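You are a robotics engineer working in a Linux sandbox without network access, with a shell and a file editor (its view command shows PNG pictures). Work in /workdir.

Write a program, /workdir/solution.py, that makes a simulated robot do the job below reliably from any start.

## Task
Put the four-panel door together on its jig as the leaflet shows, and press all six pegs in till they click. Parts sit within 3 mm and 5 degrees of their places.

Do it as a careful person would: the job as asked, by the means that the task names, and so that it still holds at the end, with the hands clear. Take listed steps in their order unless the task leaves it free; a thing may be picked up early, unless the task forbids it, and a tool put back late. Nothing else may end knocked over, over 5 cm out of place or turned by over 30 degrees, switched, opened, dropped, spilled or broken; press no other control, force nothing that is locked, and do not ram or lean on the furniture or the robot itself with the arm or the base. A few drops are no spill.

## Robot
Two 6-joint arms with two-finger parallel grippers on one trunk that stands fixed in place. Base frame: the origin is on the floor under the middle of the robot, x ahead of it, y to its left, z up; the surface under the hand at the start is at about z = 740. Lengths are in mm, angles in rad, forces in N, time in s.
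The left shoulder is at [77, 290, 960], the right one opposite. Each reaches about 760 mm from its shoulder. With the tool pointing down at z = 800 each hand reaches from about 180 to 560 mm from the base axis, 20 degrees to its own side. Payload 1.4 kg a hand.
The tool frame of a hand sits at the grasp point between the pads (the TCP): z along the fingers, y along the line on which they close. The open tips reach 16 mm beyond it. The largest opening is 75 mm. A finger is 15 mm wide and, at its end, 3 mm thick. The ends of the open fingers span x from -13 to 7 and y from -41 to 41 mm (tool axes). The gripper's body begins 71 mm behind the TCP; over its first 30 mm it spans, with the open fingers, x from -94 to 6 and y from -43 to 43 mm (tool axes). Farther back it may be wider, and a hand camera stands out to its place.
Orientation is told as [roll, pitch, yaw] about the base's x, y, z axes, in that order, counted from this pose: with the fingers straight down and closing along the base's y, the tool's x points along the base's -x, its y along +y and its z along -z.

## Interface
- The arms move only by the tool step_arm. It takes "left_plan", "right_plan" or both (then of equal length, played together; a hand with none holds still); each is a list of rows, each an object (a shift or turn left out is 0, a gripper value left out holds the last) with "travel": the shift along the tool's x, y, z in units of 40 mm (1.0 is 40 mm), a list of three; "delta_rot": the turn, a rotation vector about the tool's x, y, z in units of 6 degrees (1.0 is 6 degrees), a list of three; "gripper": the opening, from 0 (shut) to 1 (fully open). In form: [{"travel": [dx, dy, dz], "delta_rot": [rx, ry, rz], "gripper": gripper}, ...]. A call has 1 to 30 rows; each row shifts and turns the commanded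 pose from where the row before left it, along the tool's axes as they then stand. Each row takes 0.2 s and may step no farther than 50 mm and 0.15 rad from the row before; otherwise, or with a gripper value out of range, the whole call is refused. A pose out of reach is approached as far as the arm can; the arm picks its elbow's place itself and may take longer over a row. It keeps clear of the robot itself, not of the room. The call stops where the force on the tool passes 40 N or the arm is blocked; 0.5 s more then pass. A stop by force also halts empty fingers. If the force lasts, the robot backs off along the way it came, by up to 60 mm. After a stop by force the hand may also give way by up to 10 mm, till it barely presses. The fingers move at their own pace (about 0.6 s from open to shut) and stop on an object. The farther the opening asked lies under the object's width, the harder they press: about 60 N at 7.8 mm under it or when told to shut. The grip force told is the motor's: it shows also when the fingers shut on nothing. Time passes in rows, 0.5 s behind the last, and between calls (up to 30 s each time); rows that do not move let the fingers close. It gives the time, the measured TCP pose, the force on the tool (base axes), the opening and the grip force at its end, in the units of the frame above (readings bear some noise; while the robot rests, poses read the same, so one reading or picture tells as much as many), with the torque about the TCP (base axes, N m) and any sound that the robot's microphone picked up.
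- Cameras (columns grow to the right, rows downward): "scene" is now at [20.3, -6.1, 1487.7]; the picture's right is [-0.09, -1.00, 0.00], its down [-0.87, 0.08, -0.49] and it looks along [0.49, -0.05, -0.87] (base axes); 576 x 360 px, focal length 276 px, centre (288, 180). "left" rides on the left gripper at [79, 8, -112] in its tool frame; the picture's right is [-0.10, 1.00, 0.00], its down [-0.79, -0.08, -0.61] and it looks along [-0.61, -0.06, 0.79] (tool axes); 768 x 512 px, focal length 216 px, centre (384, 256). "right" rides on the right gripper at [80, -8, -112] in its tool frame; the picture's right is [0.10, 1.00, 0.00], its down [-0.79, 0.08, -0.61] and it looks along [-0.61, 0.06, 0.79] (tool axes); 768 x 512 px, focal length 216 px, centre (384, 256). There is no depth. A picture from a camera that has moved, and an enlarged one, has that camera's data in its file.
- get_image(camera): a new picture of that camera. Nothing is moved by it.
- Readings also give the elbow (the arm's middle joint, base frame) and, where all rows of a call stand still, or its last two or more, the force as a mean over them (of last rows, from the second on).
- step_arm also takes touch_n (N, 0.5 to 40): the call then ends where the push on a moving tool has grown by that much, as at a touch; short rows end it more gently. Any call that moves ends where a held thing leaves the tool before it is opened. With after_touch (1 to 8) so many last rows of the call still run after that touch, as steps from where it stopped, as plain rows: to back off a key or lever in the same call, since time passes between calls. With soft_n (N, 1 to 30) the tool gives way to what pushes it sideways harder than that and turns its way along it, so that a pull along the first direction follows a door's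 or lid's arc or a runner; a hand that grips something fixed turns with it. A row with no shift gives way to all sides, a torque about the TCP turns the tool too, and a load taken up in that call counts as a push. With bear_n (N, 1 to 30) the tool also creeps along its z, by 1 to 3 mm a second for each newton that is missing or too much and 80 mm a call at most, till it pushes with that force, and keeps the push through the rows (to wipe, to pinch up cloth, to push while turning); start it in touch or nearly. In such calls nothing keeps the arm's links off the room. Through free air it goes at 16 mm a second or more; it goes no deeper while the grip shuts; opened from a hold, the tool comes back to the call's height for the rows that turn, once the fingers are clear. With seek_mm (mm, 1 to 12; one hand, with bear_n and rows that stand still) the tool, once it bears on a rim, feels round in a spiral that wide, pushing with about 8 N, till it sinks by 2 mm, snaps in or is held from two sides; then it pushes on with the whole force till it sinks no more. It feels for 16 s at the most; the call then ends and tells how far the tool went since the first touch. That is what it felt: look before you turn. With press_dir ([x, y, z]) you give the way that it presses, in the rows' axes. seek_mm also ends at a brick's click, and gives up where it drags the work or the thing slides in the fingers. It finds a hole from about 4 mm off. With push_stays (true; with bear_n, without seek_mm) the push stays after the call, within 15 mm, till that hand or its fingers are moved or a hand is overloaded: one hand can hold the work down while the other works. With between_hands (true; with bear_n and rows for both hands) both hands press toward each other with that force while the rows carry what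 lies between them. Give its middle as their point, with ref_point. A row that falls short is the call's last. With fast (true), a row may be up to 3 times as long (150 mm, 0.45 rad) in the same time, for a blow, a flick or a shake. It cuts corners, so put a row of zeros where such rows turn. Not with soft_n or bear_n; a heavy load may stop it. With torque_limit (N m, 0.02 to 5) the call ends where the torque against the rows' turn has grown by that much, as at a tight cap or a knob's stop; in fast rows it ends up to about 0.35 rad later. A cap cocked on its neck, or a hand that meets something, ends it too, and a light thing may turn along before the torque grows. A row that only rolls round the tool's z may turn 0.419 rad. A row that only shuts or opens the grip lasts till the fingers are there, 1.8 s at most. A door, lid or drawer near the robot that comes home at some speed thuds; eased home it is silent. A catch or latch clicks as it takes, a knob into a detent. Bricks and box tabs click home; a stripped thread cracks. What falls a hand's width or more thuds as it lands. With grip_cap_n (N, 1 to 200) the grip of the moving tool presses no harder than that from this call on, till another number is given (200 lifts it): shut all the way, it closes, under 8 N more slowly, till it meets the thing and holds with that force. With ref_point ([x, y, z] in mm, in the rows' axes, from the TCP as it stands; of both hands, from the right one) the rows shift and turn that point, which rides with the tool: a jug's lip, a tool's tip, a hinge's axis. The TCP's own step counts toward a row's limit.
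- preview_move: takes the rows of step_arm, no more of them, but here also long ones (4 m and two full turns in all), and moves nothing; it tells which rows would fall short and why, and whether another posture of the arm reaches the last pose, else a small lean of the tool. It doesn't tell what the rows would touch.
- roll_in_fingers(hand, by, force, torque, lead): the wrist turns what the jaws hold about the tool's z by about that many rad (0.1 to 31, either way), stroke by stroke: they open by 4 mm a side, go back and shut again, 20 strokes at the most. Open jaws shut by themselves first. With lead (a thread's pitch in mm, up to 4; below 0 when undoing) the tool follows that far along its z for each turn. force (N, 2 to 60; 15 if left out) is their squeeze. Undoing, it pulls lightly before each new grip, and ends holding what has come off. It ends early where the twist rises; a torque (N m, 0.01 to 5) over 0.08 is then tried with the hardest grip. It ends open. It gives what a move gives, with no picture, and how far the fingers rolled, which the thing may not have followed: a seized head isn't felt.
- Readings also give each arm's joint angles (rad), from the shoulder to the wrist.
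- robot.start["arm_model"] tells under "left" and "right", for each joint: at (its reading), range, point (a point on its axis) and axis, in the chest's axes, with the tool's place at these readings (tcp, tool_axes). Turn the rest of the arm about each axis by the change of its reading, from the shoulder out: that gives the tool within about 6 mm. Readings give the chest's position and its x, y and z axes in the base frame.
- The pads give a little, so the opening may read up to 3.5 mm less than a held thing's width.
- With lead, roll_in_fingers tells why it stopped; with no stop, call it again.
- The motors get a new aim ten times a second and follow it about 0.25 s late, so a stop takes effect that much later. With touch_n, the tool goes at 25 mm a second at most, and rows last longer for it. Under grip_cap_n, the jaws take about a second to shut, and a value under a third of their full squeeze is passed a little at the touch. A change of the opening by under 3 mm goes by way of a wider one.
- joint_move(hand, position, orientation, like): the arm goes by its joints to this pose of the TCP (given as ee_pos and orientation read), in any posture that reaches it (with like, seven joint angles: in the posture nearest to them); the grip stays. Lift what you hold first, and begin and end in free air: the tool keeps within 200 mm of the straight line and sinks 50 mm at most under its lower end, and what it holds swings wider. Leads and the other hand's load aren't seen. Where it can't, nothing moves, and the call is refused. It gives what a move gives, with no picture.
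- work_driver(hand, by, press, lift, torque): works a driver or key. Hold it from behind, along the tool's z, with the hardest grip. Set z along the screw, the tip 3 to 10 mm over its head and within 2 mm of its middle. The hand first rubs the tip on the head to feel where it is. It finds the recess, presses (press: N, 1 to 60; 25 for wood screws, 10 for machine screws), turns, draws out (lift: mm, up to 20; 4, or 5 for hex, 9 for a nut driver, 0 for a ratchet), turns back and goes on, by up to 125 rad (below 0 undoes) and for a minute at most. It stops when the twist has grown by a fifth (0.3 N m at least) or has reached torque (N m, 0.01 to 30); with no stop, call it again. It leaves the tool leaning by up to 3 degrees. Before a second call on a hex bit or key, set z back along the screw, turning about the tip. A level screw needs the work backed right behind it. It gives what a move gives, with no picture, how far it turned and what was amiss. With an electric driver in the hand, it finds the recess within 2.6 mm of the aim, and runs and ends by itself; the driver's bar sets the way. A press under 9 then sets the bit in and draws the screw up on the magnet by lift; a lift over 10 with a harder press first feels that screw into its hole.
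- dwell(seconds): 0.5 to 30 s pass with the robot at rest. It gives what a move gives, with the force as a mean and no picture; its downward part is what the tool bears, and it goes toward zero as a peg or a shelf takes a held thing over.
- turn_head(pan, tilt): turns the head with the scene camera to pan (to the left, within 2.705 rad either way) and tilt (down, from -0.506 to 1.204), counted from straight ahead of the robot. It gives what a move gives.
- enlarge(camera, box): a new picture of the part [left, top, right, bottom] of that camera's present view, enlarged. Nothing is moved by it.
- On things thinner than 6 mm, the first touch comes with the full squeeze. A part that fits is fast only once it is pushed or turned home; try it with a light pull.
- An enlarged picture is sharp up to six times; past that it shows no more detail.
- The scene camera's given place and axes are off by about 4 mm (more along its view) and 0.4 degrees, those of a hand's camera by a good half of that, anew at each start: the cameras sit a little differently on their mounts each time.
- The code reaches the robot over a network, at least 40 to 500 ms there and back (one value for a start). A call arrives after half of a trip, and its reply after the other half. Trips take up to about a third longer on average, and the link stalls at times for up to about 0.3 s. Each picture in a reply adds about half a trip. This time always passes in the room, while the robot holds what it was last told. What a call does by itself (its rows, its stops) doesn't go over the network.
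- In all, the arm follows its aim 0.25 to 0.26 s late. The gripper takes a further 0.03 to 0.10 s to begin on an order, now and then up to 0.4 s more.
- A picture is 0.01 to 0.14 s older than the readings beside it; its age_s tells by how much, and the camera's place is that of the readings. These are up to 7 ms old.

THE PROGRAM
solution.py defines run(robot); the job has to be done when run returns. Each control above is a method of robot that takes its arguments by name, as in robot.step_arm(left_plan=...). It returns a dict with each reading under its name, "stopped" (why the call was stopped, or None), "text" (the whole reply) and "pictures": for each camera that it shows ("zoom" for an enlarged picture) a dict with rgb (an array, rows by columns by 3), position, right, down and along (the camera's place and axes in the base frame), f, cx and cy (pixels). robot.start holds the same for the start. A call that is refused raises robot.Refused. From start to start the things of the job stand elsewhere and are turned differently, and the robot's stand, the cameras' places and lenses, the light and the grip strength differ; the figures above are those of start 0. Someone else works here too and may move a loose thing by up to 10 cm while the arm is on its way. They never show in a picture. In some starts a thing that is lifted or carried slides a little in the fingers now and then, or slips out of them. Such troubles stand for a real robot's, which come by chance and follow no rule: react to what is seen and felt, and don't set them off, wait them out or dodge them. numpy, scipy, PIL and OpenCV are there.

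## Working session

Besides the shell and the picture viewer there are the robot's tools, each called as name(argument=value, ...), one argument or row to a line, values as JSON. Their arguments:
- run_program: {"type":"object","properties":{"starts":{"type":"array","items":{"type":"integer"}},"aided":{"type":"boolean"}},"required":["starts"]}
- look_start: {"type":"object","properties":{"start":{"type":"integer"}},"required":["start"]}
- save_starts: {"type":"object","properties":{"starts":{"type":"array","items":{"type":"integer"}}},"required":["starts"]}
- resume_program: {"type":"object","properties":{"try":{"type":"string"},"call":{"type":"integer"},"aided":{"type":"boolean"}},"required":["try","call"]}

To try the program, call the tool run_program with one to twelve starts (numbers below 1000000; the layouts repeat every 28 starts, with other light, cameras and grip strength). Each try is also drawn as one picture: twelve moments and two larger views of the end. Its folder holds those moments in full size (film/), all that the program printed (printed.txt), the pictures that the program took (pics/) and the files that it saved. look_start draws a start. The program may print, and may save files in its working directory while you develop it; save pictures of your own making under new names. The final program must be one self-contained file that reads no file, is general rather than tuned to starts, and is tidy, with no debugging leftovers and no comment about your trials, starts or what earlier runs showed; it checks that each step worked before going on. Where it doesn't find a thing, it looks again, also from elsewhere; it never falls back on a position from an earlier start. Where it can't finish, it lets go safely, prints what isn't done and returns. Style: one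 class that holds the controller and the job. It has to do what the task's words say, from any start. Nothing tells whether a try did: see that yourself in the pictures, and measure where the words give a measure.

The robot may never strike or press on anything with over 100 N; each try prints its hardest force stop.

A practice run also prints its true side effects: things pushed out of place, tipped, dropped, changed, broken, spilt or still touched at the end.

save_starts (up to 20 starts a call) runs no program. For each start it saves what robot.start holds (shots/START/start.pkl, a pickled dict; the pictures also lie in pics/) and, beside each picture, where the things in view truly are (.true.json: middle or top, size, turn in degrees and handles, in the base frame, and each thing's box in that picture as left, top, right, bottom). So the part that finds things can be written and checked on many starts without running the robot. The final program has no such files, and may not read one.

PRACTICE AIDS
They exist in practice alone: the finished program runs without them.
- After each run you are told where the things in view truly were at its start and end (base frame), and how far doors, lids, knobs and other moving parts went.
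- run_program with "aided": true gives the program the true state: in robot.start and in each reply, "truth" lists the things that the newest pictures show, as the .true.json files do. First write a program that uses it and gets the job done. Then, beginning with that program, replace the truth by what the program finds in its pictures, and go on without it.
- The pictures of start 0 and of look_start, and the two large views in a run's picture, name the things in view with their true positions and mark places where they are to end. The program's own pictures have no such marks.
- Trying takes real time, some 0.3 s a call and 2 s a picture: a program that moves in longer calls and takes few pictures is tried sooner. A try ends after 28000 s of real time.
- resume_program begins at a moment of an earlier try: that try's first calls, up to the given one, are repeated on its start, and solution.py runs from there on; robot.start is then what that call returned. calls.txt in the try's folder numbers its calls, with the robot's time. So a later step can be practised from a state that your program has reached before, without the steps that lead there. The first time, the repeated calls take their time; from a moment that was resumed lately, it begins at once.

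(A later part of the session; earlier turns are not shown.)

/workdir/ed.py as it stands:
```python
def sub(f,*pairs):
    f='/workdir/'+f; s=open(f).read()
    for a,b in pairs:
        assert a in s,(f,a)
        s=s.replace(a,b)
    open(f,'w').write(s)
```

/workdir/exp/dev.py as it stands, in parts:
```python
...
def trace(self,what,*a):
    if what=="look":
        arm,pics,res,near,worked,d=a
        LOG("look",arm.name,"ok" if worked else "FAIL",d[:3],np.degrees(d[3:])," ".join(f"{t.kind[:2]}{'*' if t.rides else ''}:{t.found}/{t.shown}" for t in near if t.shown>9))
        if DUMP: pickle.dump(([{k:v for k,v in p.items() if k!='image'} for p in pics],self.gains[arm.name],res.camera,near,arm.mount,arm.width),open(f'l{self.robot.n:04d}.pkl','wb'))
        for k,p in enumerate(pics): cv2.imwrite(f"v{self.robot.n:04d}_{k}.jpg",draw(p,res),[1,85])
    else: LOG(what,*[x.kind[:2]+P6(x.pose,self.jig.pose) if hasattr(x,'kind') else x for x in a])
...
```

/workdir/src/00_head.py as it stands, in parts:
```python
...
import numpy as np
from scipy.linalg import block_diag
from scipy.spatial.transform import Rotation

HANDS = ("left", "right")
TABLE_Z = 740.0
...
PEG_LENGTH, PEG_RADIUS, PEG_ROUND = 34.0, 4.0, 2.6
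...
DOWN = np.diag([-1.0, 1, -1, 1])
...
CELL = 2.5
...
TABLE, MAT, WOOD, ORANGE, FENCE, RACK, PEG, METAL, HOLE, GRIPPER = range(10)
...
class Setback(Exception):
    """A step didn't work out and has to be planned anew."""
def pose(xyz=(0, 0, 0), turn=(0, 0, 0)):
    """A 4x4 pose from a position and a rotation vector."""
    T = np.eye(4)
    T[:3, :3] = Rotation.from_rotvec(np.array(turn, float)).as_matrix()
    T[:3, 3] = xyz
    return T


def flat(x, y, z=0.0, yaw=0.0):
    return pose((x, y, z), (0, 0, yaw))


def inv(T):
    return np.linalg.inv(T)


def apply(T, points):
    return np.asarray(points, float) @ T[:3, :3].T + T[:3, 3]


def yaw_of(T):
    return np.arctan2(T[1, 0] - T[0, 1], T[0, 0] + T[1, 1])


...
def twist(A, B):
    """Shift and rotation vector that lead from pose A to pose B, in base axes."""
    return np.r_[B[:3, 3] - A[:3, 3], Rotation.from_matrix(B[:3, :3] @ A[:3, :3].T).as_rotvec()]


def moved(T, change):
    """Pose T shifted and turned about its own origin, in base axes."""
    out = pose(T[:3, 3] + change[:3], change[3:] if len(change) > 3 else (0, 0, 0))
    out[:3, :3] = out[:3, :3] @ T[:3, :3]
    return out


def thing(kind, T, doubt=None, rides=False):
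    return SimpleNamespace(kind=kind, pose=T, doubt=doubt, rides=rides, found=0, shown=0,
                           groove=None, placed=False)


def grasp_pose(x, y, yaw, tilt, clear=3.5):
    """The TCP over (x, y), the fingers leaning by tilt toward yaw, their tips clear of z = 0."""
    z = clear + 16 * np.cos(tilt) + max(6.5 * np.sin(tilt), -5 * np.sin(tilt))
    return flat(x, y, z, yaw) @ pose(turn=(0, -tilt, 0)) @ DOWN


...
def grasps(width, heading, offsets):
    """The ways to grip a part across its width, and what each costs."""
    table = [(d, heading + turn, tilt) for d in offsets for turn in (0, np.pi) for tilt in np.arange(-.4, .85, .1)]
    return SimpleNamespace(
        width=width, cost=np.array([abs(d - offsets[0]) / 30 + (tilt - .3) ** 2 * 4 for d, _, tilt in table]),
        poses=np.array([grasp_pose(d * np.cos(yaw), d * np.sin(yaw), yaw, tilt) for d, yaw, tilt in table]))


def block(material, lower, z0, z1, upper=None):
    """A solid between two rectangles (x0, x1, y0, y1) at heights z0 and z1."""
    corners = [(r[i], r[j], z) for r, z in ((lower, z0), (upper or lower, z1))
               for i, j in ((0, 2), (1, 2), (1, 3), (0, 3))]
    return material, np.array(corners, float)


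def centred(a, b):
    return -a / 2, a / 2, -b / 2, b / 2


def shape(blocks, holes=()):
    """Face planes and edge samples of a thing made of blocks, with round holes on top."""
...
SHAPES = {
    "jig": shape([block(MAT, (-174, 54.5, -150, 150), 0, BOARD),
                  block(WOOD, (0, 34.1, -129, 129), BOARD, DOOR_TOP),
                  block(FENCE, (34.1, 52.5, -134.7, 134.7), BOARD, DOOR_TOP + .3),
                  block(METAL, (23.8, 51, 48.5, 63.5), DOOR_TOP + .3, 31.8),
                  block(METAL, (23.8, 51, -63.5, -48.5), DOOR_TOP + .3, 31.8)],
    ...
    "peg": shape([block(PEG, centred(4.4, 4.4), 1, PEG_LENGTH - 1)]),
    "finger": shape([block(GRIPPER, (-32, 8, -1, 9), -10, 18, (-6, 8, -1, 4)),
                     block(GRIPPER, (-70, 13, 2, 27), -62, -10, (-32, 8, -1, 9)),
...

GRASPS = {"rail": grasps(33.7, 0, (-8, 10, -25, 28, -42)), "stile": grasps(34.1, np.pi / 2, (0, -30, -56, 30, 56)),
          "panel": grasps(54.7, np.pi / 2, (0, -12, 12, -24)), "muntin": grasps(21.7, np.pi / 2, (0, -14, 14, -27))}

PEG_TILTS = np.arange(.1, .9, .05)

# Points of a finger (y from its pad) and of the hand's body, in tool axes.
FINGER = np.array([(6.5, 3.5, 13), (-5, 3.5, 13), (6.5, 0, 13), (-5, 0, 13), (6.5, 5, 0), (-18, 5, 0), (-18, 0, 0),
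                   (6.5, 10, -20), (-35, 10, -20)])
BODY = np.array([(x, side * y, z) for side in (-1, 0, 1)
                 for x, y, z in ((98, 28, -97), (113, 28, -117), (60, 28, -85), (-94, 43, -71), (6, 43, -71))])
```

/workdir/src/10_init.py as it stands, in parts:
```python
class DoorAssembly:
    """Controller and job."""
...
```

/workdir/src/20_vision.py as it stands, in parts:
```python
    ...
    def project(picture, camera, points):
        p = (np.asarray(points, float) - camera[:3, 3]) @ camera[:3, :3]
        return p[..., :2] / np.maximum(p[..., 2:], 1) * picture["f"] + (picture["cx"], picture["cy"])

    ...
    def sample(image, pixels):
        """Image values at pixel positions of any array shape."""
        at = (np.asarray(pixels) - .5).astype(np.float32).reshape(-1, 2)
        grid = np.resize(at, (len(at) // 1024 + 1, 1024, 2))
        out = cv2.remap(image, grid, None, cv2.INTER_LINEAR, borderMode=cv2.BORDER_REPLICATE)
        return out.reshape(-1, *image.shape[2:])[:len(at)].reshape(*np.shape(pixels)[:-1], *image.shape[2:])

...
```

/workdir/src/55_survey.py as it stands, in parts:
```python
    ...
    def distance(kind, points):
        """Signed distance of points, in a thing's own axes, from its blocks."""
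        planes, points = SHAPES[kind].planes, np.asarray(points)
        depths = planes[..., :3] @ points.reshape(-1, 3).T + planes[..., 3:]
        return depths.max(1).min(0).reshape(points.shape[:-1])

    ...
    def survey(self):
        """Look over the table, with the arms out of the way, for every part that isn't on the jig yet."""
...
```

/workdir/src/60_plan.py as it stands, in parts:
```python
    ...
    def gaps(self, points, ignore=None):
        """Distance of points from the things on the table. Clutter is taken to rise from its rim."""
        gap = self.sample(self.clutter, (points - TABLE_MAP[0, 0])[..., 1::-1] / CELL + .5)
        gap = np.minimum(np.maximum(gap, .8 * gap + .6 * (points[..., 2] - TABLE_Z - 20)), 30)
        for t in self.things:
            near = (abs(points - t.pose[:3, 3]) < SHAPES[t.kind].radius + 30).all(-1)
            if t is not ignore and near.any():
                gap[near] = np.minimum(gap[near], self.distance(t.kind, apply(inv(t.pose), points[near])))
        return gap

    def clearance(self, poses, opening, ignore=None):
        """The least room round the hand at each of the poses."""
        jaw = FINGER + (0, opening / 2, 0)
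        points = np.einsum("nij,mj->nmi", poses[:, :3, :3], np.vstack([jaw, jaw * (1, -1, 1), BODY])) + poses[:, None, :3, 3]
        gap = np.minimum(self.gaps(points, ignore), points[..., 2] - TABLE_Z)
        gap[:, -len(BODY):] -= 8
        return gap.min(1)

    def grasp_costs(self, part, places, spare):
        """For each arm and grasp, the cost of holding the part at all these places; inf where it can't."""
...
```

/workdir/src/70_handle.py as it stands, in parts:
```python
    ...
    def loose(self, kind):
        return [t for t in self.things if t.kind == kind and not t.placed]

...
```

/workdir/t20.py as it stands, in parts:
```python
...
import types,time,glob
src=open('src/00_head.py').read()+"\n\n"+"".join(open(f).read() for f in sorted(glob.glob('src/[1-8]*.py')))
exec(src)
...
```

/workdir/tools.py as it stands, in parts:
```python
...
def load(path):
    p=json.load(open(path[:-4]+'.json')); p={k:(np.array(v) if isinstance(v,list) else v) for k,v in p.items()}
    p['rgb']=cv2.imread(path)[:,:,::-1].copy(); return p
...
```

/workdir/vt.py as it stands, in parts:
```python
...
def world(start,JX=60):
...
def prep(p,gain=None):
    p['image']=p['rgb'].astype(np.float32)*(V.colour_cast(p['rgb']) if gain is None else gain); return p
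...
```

```bash
cd /workdir
cat > t21.py <<'E'
from vt import *
rows=[]
for f in sorted(glob.glob('runs/030_start*/ends.pkl')):
    for p,g,cam,T,s,gr in pickle.load(open(f,'rb')):
        prep(p,g); ys,zs=np.arange(12.2,16.1,.25),np.arange(15.5,2,-.25)
        for side in(1,-1):
            face=np.stack(np.broadcast_arrays(-s*54.6,side*ys[None],zs[:,None]),-1)
            sh=np.log(V.sample(p['image'],V.project(p,cam,apply(T,face))).reshape(len(zs),2,-1,3).mean(2)+3)
            d=sh[:-3]-sh[3:]
            bend=abs(2*d[4:-4]-d[:-8]-d[8:])
            rows.append((gr==0 or side==1,d[:18].max(),bend[:14].max(),bend.max(),bend.max((1,2)).mean(),np.sqrt((bend**2).mean())))
r=np.array(rows,float)
for k in range(1,6): print(k,'neg max',r[r[:,0]==0,k].max().round(3),'pos min',np.sort(r[r[:,0]==1,k])[:3].round(3))
E
python3 t21.py
cat > src/75_fetch.py <<'E'

    # ---------------------------------------------------------------- pushing far parts within reach

    @staticmethod
    def poke_poses(arm, points, lean, side):
        """TCP poses with the shut fingertips low at points, leaning outward, their straight edge facing to one side."""
        T = pose(turn=(0, -lean, 0)) @ DOWN @ flat(0, 0, 0, side * np.pi / 2)
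        T = moved(T, (0, 0, 4 + 3 * abs(np.sin(lean))) - apply(T, (.75, 0, 16)))
        out = points - arm.base[:2]
        return flats(points[..., 0], points[..., 1], TABLE_Z, np.arctan2(out[..., 1], out[..., 0])) @ T

    def poke_room(self, arm, points, side, part):
        """For each lean, how much room the arm and the hand have with the fingertips at points; 1 is ample."""
        poses = np.array([self.poke_poses(arm, points, lean, side) for lean in POKE_LEANS])
        room = np.minimum(self.room(arm, poses) / .1, 1)
        room[room > 0] = np.minimum(room[room > 0], self.clearance(poses[room > 0], 0, part, False) / 8)
        return room

    def strokes(self, kind, outward, lean):
        """Straight pushes all round a part, in its axes: their starts, their ends and how they leave it (x, y, yaw).

        outward holds directions away from the arm's base, one for each set of pushes.
        """
        half = SHAPES[kind].corners[:, :2].max(0)
        shares = (-.8, -.45, 0, .45, .8)
        aims = np.array([(*np.roll((sign, share), axis) * half, np.pi / 2 * (axis + sign + 1) + slant)
                         for axis in (0, 1) for sign in (-1, 1) for slant in (-.6, 0, .6)
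                         for share in (shares if half[axis] < half[1 - axis] else (-.5, 0, .5))])
        way = np.exp(1j * aims[:, 2])
        blade = np.exp(1j * np.asarray(outward))[:, None] * np.tan(max(lean, 0)) * (7 if kind == "panel" else 13)

        def gap(z):
            return self.distance(kind, np.stack([z.real, z.imag, np.full(z.shape, 9)], -1)) - 5

        start = aims[:, 0] + 1j * aims[:, 1] - 50 * way + 0 * blade
        for _ in range(70):
            start += way * (np.minimum(gap(start), gap(start - 1.4 * blade)) > 7)
        shift, yaw, ends = np.zeros_like(start), np.zeros(start.shape), []
        spread = np.linalg.norm(SHAPES[kind].corners[SHAPES[kind].corners[:, 2] == 0][0, :2])
        for step in range(1, 71):
            for tip in (start + way * step, start + way * step - blade):
                axes = np.exp(1j * yaw)
                at = (tip - shift) / axes
                normal = np.exp(1j * np.angle(gap(at - .5) - gap(at + .5) + 1j * (gap(at - .5j) - gap(at + .5j))))
                lever = 1j * (at + 5 * normal) / spread
                sticking = way / axes - lever * (way / axes / lever).real * abs(lever) ** 2 / (1 + abs(lever) ** 2)
                force = normal * np.exp(1j * np.clip(np.angle(sticking / normal), -FRICTION_ANGLE, FRICTION_ANGLE))
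                spin = (force * lever.conj()).real
                size = np.maximum(-gap(at), 0) / np.maximum(((force + lever * spin) / normal).real, .3)
                shift, yaw = shift + size * force * axes, yaw + size * spin / spread
            if step in (20, 33, 50, 70):
                ends.append((start, start + way * step, shift, yaw))
        return [np.concatenate(column, 1) for column in zip(*ends)]

    def stroke_costs(self, arm, part, chart, places, yaws):
        """The cost of every push of the part at these places and yaws, the pose it leads to, its start and its end."""
        out = part.pose[:2, 3] - arm.base[:2]
        lean = np.clip((np.linalg.norm(out) - 490) / 250, 0, 1)
        start, end, shift, turn = self.strokes(part.kind, np.arctan2(out[1], out[0]) - yaws, lean)
        places, axes = places[..., None, None].astype(np.complex64), np.exp(1j * yaws)[:, None]
        start, end, goal = (places + (z * axes).astype(np.complex64) for z in (start, end, shift))
        left = (((end - start) / (start - complex(*arm.base[:2]))).imag > 0).astype(int)
        room = np.minimum(*[chart.room[(left, *self.cells(chart, z)[:2])] for z in (start, end)])
        halfway = self.cells(chart, (places + goal) / 2, yaws[:, None] + turn / 2)
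        cost = 1 + abs(end - start) / 100 + np.where(room > .4, 1 - room, 100) + chart.blocked[halfway]
        return cost, goal, yaws[:, None] + turn, start, end

    @staticmethod
    def cells(chart, places, yaws=0):
        """Indices of poses in a chart."""
        at, (nx, ny, turns) = (places - chart.places[0, 0]) / 10, chart.blocked.shape
        return (np.clip(np.rint(at.real), 0, nx - 1).astype(np.int16), np.clip(np.rint(at.imag), 0, ny - 1).astype(np.int16),
                np.rint(yaws * turns / np.pi).astype(np.int16) % turns)

    def push_chart(self, arm, part):
        """For the poses round a part: how many pushes it takes from there till it can be gripped."""
        x, y = part.pose[:2, 3]
        x, y = np.meshgrid(x + np.arange(-140, 101, 10), y + np.arange(-280, 281, 10), indexing="ij")
        yaws = np.arange(18) * np.pi / 18
        poses = flats(x[..., None], y[..., None], TABLE_Z, yaws)
        half = SHAPES[part.kind].corners[:, :2].max(0)
        rim = np.array([(a * half[0], b * half[1], 6, 1) for a in (-1, -.5, 0, .5, 1) for b in (-1, -.5, 0, .5, 1)
                        if max(abs(a), abs(b)) == 1])
        gap = self.gaps((poses @ rim.T).swapaxes(-1, -2)[..., :3], part).min(-1)
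        chart = SimpleNamespace(places=x + 1j * y, blocked=np.clip(6 - gap, 0, 12).astype(np.float32) / 2, room=np.array(
            [self.poke_room(arm, np.stack([x, y], -1), side, part).max(0) for side in (-1, 1)], np.float32))
        chart.blocked[[0, -1]] = chart.blocked[:, [0, -1]] = 30
        ready, ways = np.zeros(gap.shape, bool), GRASPS[part.kind]
        for grasp in ways.poses[ways.handy]:
            tried = ~ready & (gap > 0)
            tried[tried] = self.room(arm, poses[tried] @ grasp) > .09
            ready[tried] = self.clearance(poses[tried] @ grasp, ways.width + 20, part) > 3
        cost, goal, yaw, _, _ = self.stroke_costs(arm, part, chart, chart.places, yaws)
        goal = np.ravel_multi_index(self.cells(chart, goal, yaw), gap.shape)
        steps = np.where(ready, 0, 30.0)
        for _ in range(25):
            chart.steps = gaussian_filter(steps + chart.blocked, .6, mode=("nearest", "nearest", "wrap")).astype(np.float32)
            steps = np.where(ready, 0, np.minimum((cost + chart.steps.ravel()[goal]).min(-1), 30))
        return chart

    def best_stroke(self, arm, part, chart):
        """The TCP poses along the most useful push, and the pose in which it should leave the part."""
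        cost, goal, yaw, start, end = (a.ravel() for a in self.stroke_costs(
            arm, part, chart, np.array(complex(*part.pose[:2, 3])), np.array([yaw_of(part.pose)])))
        at = (goal - chart.places[0, 0]) / 10
        cost = cost + map_coordinates(chart.steps, [at.real, at.imag, yaw * 18 / np.pi], order=1, mode="grid-wrap")
        for k in np.argsort(cost)[:40]:
            line = np.linspace(start[k], end[k], 5)
            points = np.stack([line.real, line.imag], -1).astype(float)
            side = 1 if ((end[k] - start[k]) / (start[k] - complex(*arm.base[:2]))).imag > 0 else -1
            room = self.poke_room(arm, points, side, part).min(1) - .2 * abs(POKE_LEANS - .2)
            poses = self.poke_poses(arm, points, POKE_LEANS[room.argmax()], side)
            if cost[k] < 30 and room.max() > .15 and self.clearance(poses[:1], 0, None, False)[0] > 2:
                self.trace("stroke", round(float(cost[k]), 1), points[[0, -1]].ravel(), POKE_LEANS[room.argmax()], side, room.max())
                return poses, flat(goal[k].real, goal[k].imag, TABLE_Z, yaw[k])
        raise Setback("the %s can't be pushed within reach" % part.kind)
E
python3 - <<'E'
from ed import sub
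sub('src/00_head.py',('from scipy.linalg import block_diag\n','from scipy.linalg import block_diag\nfrom scipy.ndimage import gaussian_filter, map_coordinates\n'),
('''def inv(T):''','''def flats(x, y, z, yaw):
    """Many level poses at once."""
    x, y, z, yaw = np.broadcast_arrays(x, y, z, yaw)
    c, s, o = np.cos(yaw), np.sin(yaw), np.zeros(x.shape)
    return np.stack([c, -s, o, x, s, c, o, y, o, o, o + 1, z, o, o, o, o + 1], -1).reshape(*x.shape, 4, 4)


def inv(T):'''),
('''        poses=np.array([grasp_pose(''','''        handy=[k for k, (d, _, tilt) in enumerate(table) if d in (offsets[0], offsets[-1]) and round(tilt * 10) % 2],
        poses=np.array([grasp_pose('''),
('PEG_TILTS = np.arange(.1, .9, .05)\n','PEG_TILTS = np.arange(.1, .9, .05)\nPOKE_LEANS = np.arange(-.3, 1.1, .075)\nFRICTION_ANGLE = .65\n'),
('(-8, 10, -25, 28, -42)','(-8, 10, -25, 28, -45)'),('(0, -12, 12, -24)','(0, -12, 12, -24, -34)'),('(0, -14, 14, -27)','(0, -14, 14, -30)'),
('''    "finger": shape''','''    "room for a peg": shape([block(PEG, centred(24, 24), 0, PEG_LENGTH)]),
    "finger": shape'''))
sub('src/60_plan.py',('''self.distance(t.kind, apply(inv(t.pose), points[near])))''','''self.distance(kind, apply(inv(t.pose), points[near])))'''),
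('''            near = (abs(points - t.pose[:3, 3]) < SHAPES[t.kind].radius + 30).all(-1)
''','''            kind = "room for a peg" if t.kind == "peg" else t.kind
            near = (abs(points - t.pose[:3, 3]) < SHAPES[kind].radius + 30).all(-1)
'''),
('''    def clearance(self, poses, opening, ignore=None):
        """The least room round the hand at each of the poses."""
''','''    def clearance(self, poses, opening, ignore=None, off_table=True):
        """The least room round the hand at each of the poses; the fingertips may be let near the table."""
        if not len(poses):
            return np.zeros(0)
'''),
('''        gap = np.minimum(self.gaps(points, ignore), points[..., 2] - TABLE_Z)
''','''        height = points[..., 2] - TABLE_Z
        height[:, :-len(BODY)] += 0 if off_table else 10
        gap = np.minimum(self.gaps(points, ignore), height)
'''))
E
cat > t22.py <<'E'
import sys; sys.path.insert(0,'.')
import vt
from tools import *
import types,time,glob
src=open('src/00_head.py').read()+"\n\n"+"".join(open(f).read() for f in sorted(glob.glob('src/[1-8]*.py')))
exec(src)
np.set_printoptions(precision=1,suppress=True,linewidth=200)
def controller(s):
    c=DoorAssembly(SimpleNamespace(start=pickle.load(open(f'shots/{s%28}/start.pkl','rb')))); c.trace=lambda *a:None
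    f=glob.glob(f'runs/030_start{s%28+28}/survey.pkl')
    c.things=[thing(t.kind,t.pose) for t in vt.world(s)]; c.jig=c.things[0]
    if f:
        if not os.path.exists(f'tmp/clutter{s}.npy'):
            pics,gains,true=pickle.load(open(f[0],'rb')); d=DoorAssembly.__new__(DoorAssembly); d.arms={}; d.things=[]; it=iter(pics); d.picture=lambda *a,**k: vt.prep(next(it),gains['scene']); d.trace=c.trace; d.survey()
            sh=(c.jig.pose-d.jig.pose)[:2,3]/CELL; np.save(f'tmp/clutter{s}.npy',np.roll(d.clutter,np.rint(sh).astype(int),(0,1)))
        c.clutter=np.load(f'tmp/clutter{s}.npy')
    else:
        k=controller(5); c.clutter=np.roll(k.clutter,np.rint((c.jig.pose-k.jig.pose)[:2,3]/CELL).astype(int),(0,1)); c.clutter[:80]=30
    return c
if __name__=='__main__':
  rng=np.random.default_rng(0)
  for s in map(int,sys.argv[1:]):
    c=controller(s)
    for kind in('rail','panel','muntin','stile'):
        while c.loose(kind):
            p=min(c.loose(kind),key=lambda t:(c.grasp_costs(t,[t.pose],20).min(),min(np.linalg.norm(t.pose[:2,3]-a.base[:2]) for a in c.arms.values())))
            if not np.isfinite(c.grasp_costs(p,[p.pose],20).min()):
                arm=min(c.arms.values(),key=lambda a:np.linalg.norm(p.pose[:2,3]-a.base[:2])); t0=time.time(); ch=c.push_chart(arm,p); t1=time.time()-t0
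                tr=[]; c.trace=lambda *a:tr.append(a[1]); path=[(*p.pose[:2,3].round().tolist(),round(np.degrees(yaw_of(p.pose))))]
                try:
                    for k in range(14):
                        _,T=c.best_stroke(arm,p,ch); d=twist(p.pose,T); m=np.linalg.norm(d[:2])+30*abs(d[5])
                        p.pose=moved(T,np.r_[rng.normal(size=2)*m*.08,0,0,0,rng.normal()*m*.003]); path.append((*p.pose[:2,3].round().tolist(),round(np.degrees(yaw_of(p.pose)))))
                        if np.isfinite(c.grasp_costs(p,[p.pose],20).min()): break
                    else: path.append('LIMIT')
                except Setback as e: path.append('FAIL')
                print(s,kind,'%.0fs'%t1,tr[:1],len(path)-1,path[0],path[-2:] if isinstance(path[-1],str) else path[-1],flush=True)
            c.things=[t for t in c.things if t is not p]
E
(python3 t22.py 0 1 2 3 4 5 6 7 8 9 10 11 12 13 > tmp/a.txt 2>&1 &  python3 t22.py 14 15 16 17 18 19 20 21 22 23 24 25 26 27 > tmp/b.txt 2>&1; wait); cat tmp/a.txt tmp/b.txt
```

```text
1 neg max 0.086 pos min [0.204 0.263 0.28 ]
2 neg max 0.141 pos min [0.51  0.548 0.561]
3 neg max 0.196 pos min [0.799 0.88  0.915]
4 neg max 0.079 pos min [0.23  0.23  0.253]
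5 neg max 0.059 pos min [0.25  0.255 0.258]
0 muntin 4s [4.3] 2 (692.0, -32.0, -148) (691.0, -92.0, -85)
1 panel 4s [1.4] 1 (656.0, -540.0, 118) (649.0, -530.0, 97)
1 muntin 4s [6.1] 3 (671.0, -64.0, 170) (671.0, -92.0, 112)
2 rail 5s [1.4] 1 (600.0, 466.0, 125) (588.0, 456.0, 135)
3 muntin 5s [4.1] 4 (703.0, -68.0, 23) (681.0, -132.0, 80)
4 panel 9s [1.7] 1 (642.0, -237.0, 176) (646.0, -269.0, 139)
4 panel 5s [1.7] 1 (664.0, -490.0, 180) (633.0, -500.0, -147)
5 panel 5s [6.1] 7 (738.0, -99.0, 176) (682.0, -46.0, 108)
7 panel 9s [1.3] 1 (586.0, -437.0, -26) (571.0, -426.0, -32)
7 muntin 5s [5.0] 3 (680.0, -11.0, 170) (672.0, -46.0, 115)
9 muntin 6s [2.8] 2 (669.0, -36.0, 134) (668.0, -36.0, 120)
10 rail 7s [1.5] 1 (563.0, 532.0, -76) (545.0, 534.0, -86)
11 rail 5s [3.5] 2 (697.0, 386.0, 90) (641.0, 439.0, 49)
11 panel 5s [1.5] 1 (662.0, -333.0, 20) (671.0, -358.0, 60)
11 panel 4s [] 1 (750.0, -45.0, -32) [(750.0, -45.0, -32), 'FAIL']
13 panel 5s [1.3] 1 (584.0, -365.0, 175) (558.0, -360.0, 173)
13 panel 4s [3.3] 1 (721.0, -553.0, 104) (709.0, -538.0, 81)
14 panel 4s [] 1 (734.0, -41.0, 10) [(734.0, -41.0, 10), 'FAIL']
15 muntin 4s [1.6] 1 (651.0, -297.0, 177) (628.0, -296.0, 152)
16 muntin 4s [1.4] 1 (678.0, -104.0, 105) (677.0, -97.0, 97)
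17 muntin 5s [5.6] 4 (727.0, -73.0, -168) (674.0, -39.0, 112)
18 muntin 7s [1.4] 1 (697.0, -249.0, 92) (688.0, -231.0, 78)
19 rail 7s [1.8] 1 (575.0, 608.0, -53) (549.0, 576.0, -22)
19 muntin 6s [5.8] 4 (718.0, 133.0, 81) (705.0, 118.0, 86)
20 rail 6s [1.5] 1 (579.0, 470.0, 104) (536.0, 459.0, 110)
21 muntin 10s [1.4] 1 (593.0, -383.0, 178) (576.0, -387.0, -160)
23 panel 6s [1.5] 1 (644.0, -448.0, -5) (618.0, -452.0, 24)
23 muntin 5s [] 1 (667.0, 44.0, -148) [(667.0, 44.0, -148), 'FAIL']
25 muntin 6s [1.4] 1 (637.0, -291.0, 164) (618.0, -281.0, 159)
25 stile 5s [1.6] 1 (485.0, 183.0, -90) (509.0, 209.0, -95)
27 panel 4s [1.5] 1 (558.0, -628.0, -43) (539.0, -601.0, -65)
27 muntin 4s [5.0] 3 (757.0, -223.0, -21) (683.0, -151.0, -67)
```

```bash
cd /workdir && ls && wc -l src/*.py exp/dev.py
```

```text
build.py
ed.py
exp
exp_base.py
pics
plot.py
runs
shots
solution.py
src
start0
t1.py
t10.py
t11.py
t12.py
t13.py
t14.py
t15.py
t16.py
t17.py
t18.py
t19.py
t2.py
t20.py
t21.py
t22.py
t3.py
t4.py
t5.py
t6.py
t7.py
t8.py
t9.py
tmp
tools.py
vt.py
  225 src/00_head.py
   35 src/10_init.py
  254 src/20_vision.py
   38 src/30_kin.py
  133 src/40_motion.py
  121 src/50_look.py
  162 src/55_survey.py
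   82 src/60_plan.py
  214 src/70_handle.py
  116 src/75_fetch.py
   81 src/80_pegs.py
   68 exp/dev.py
 1529 total
```

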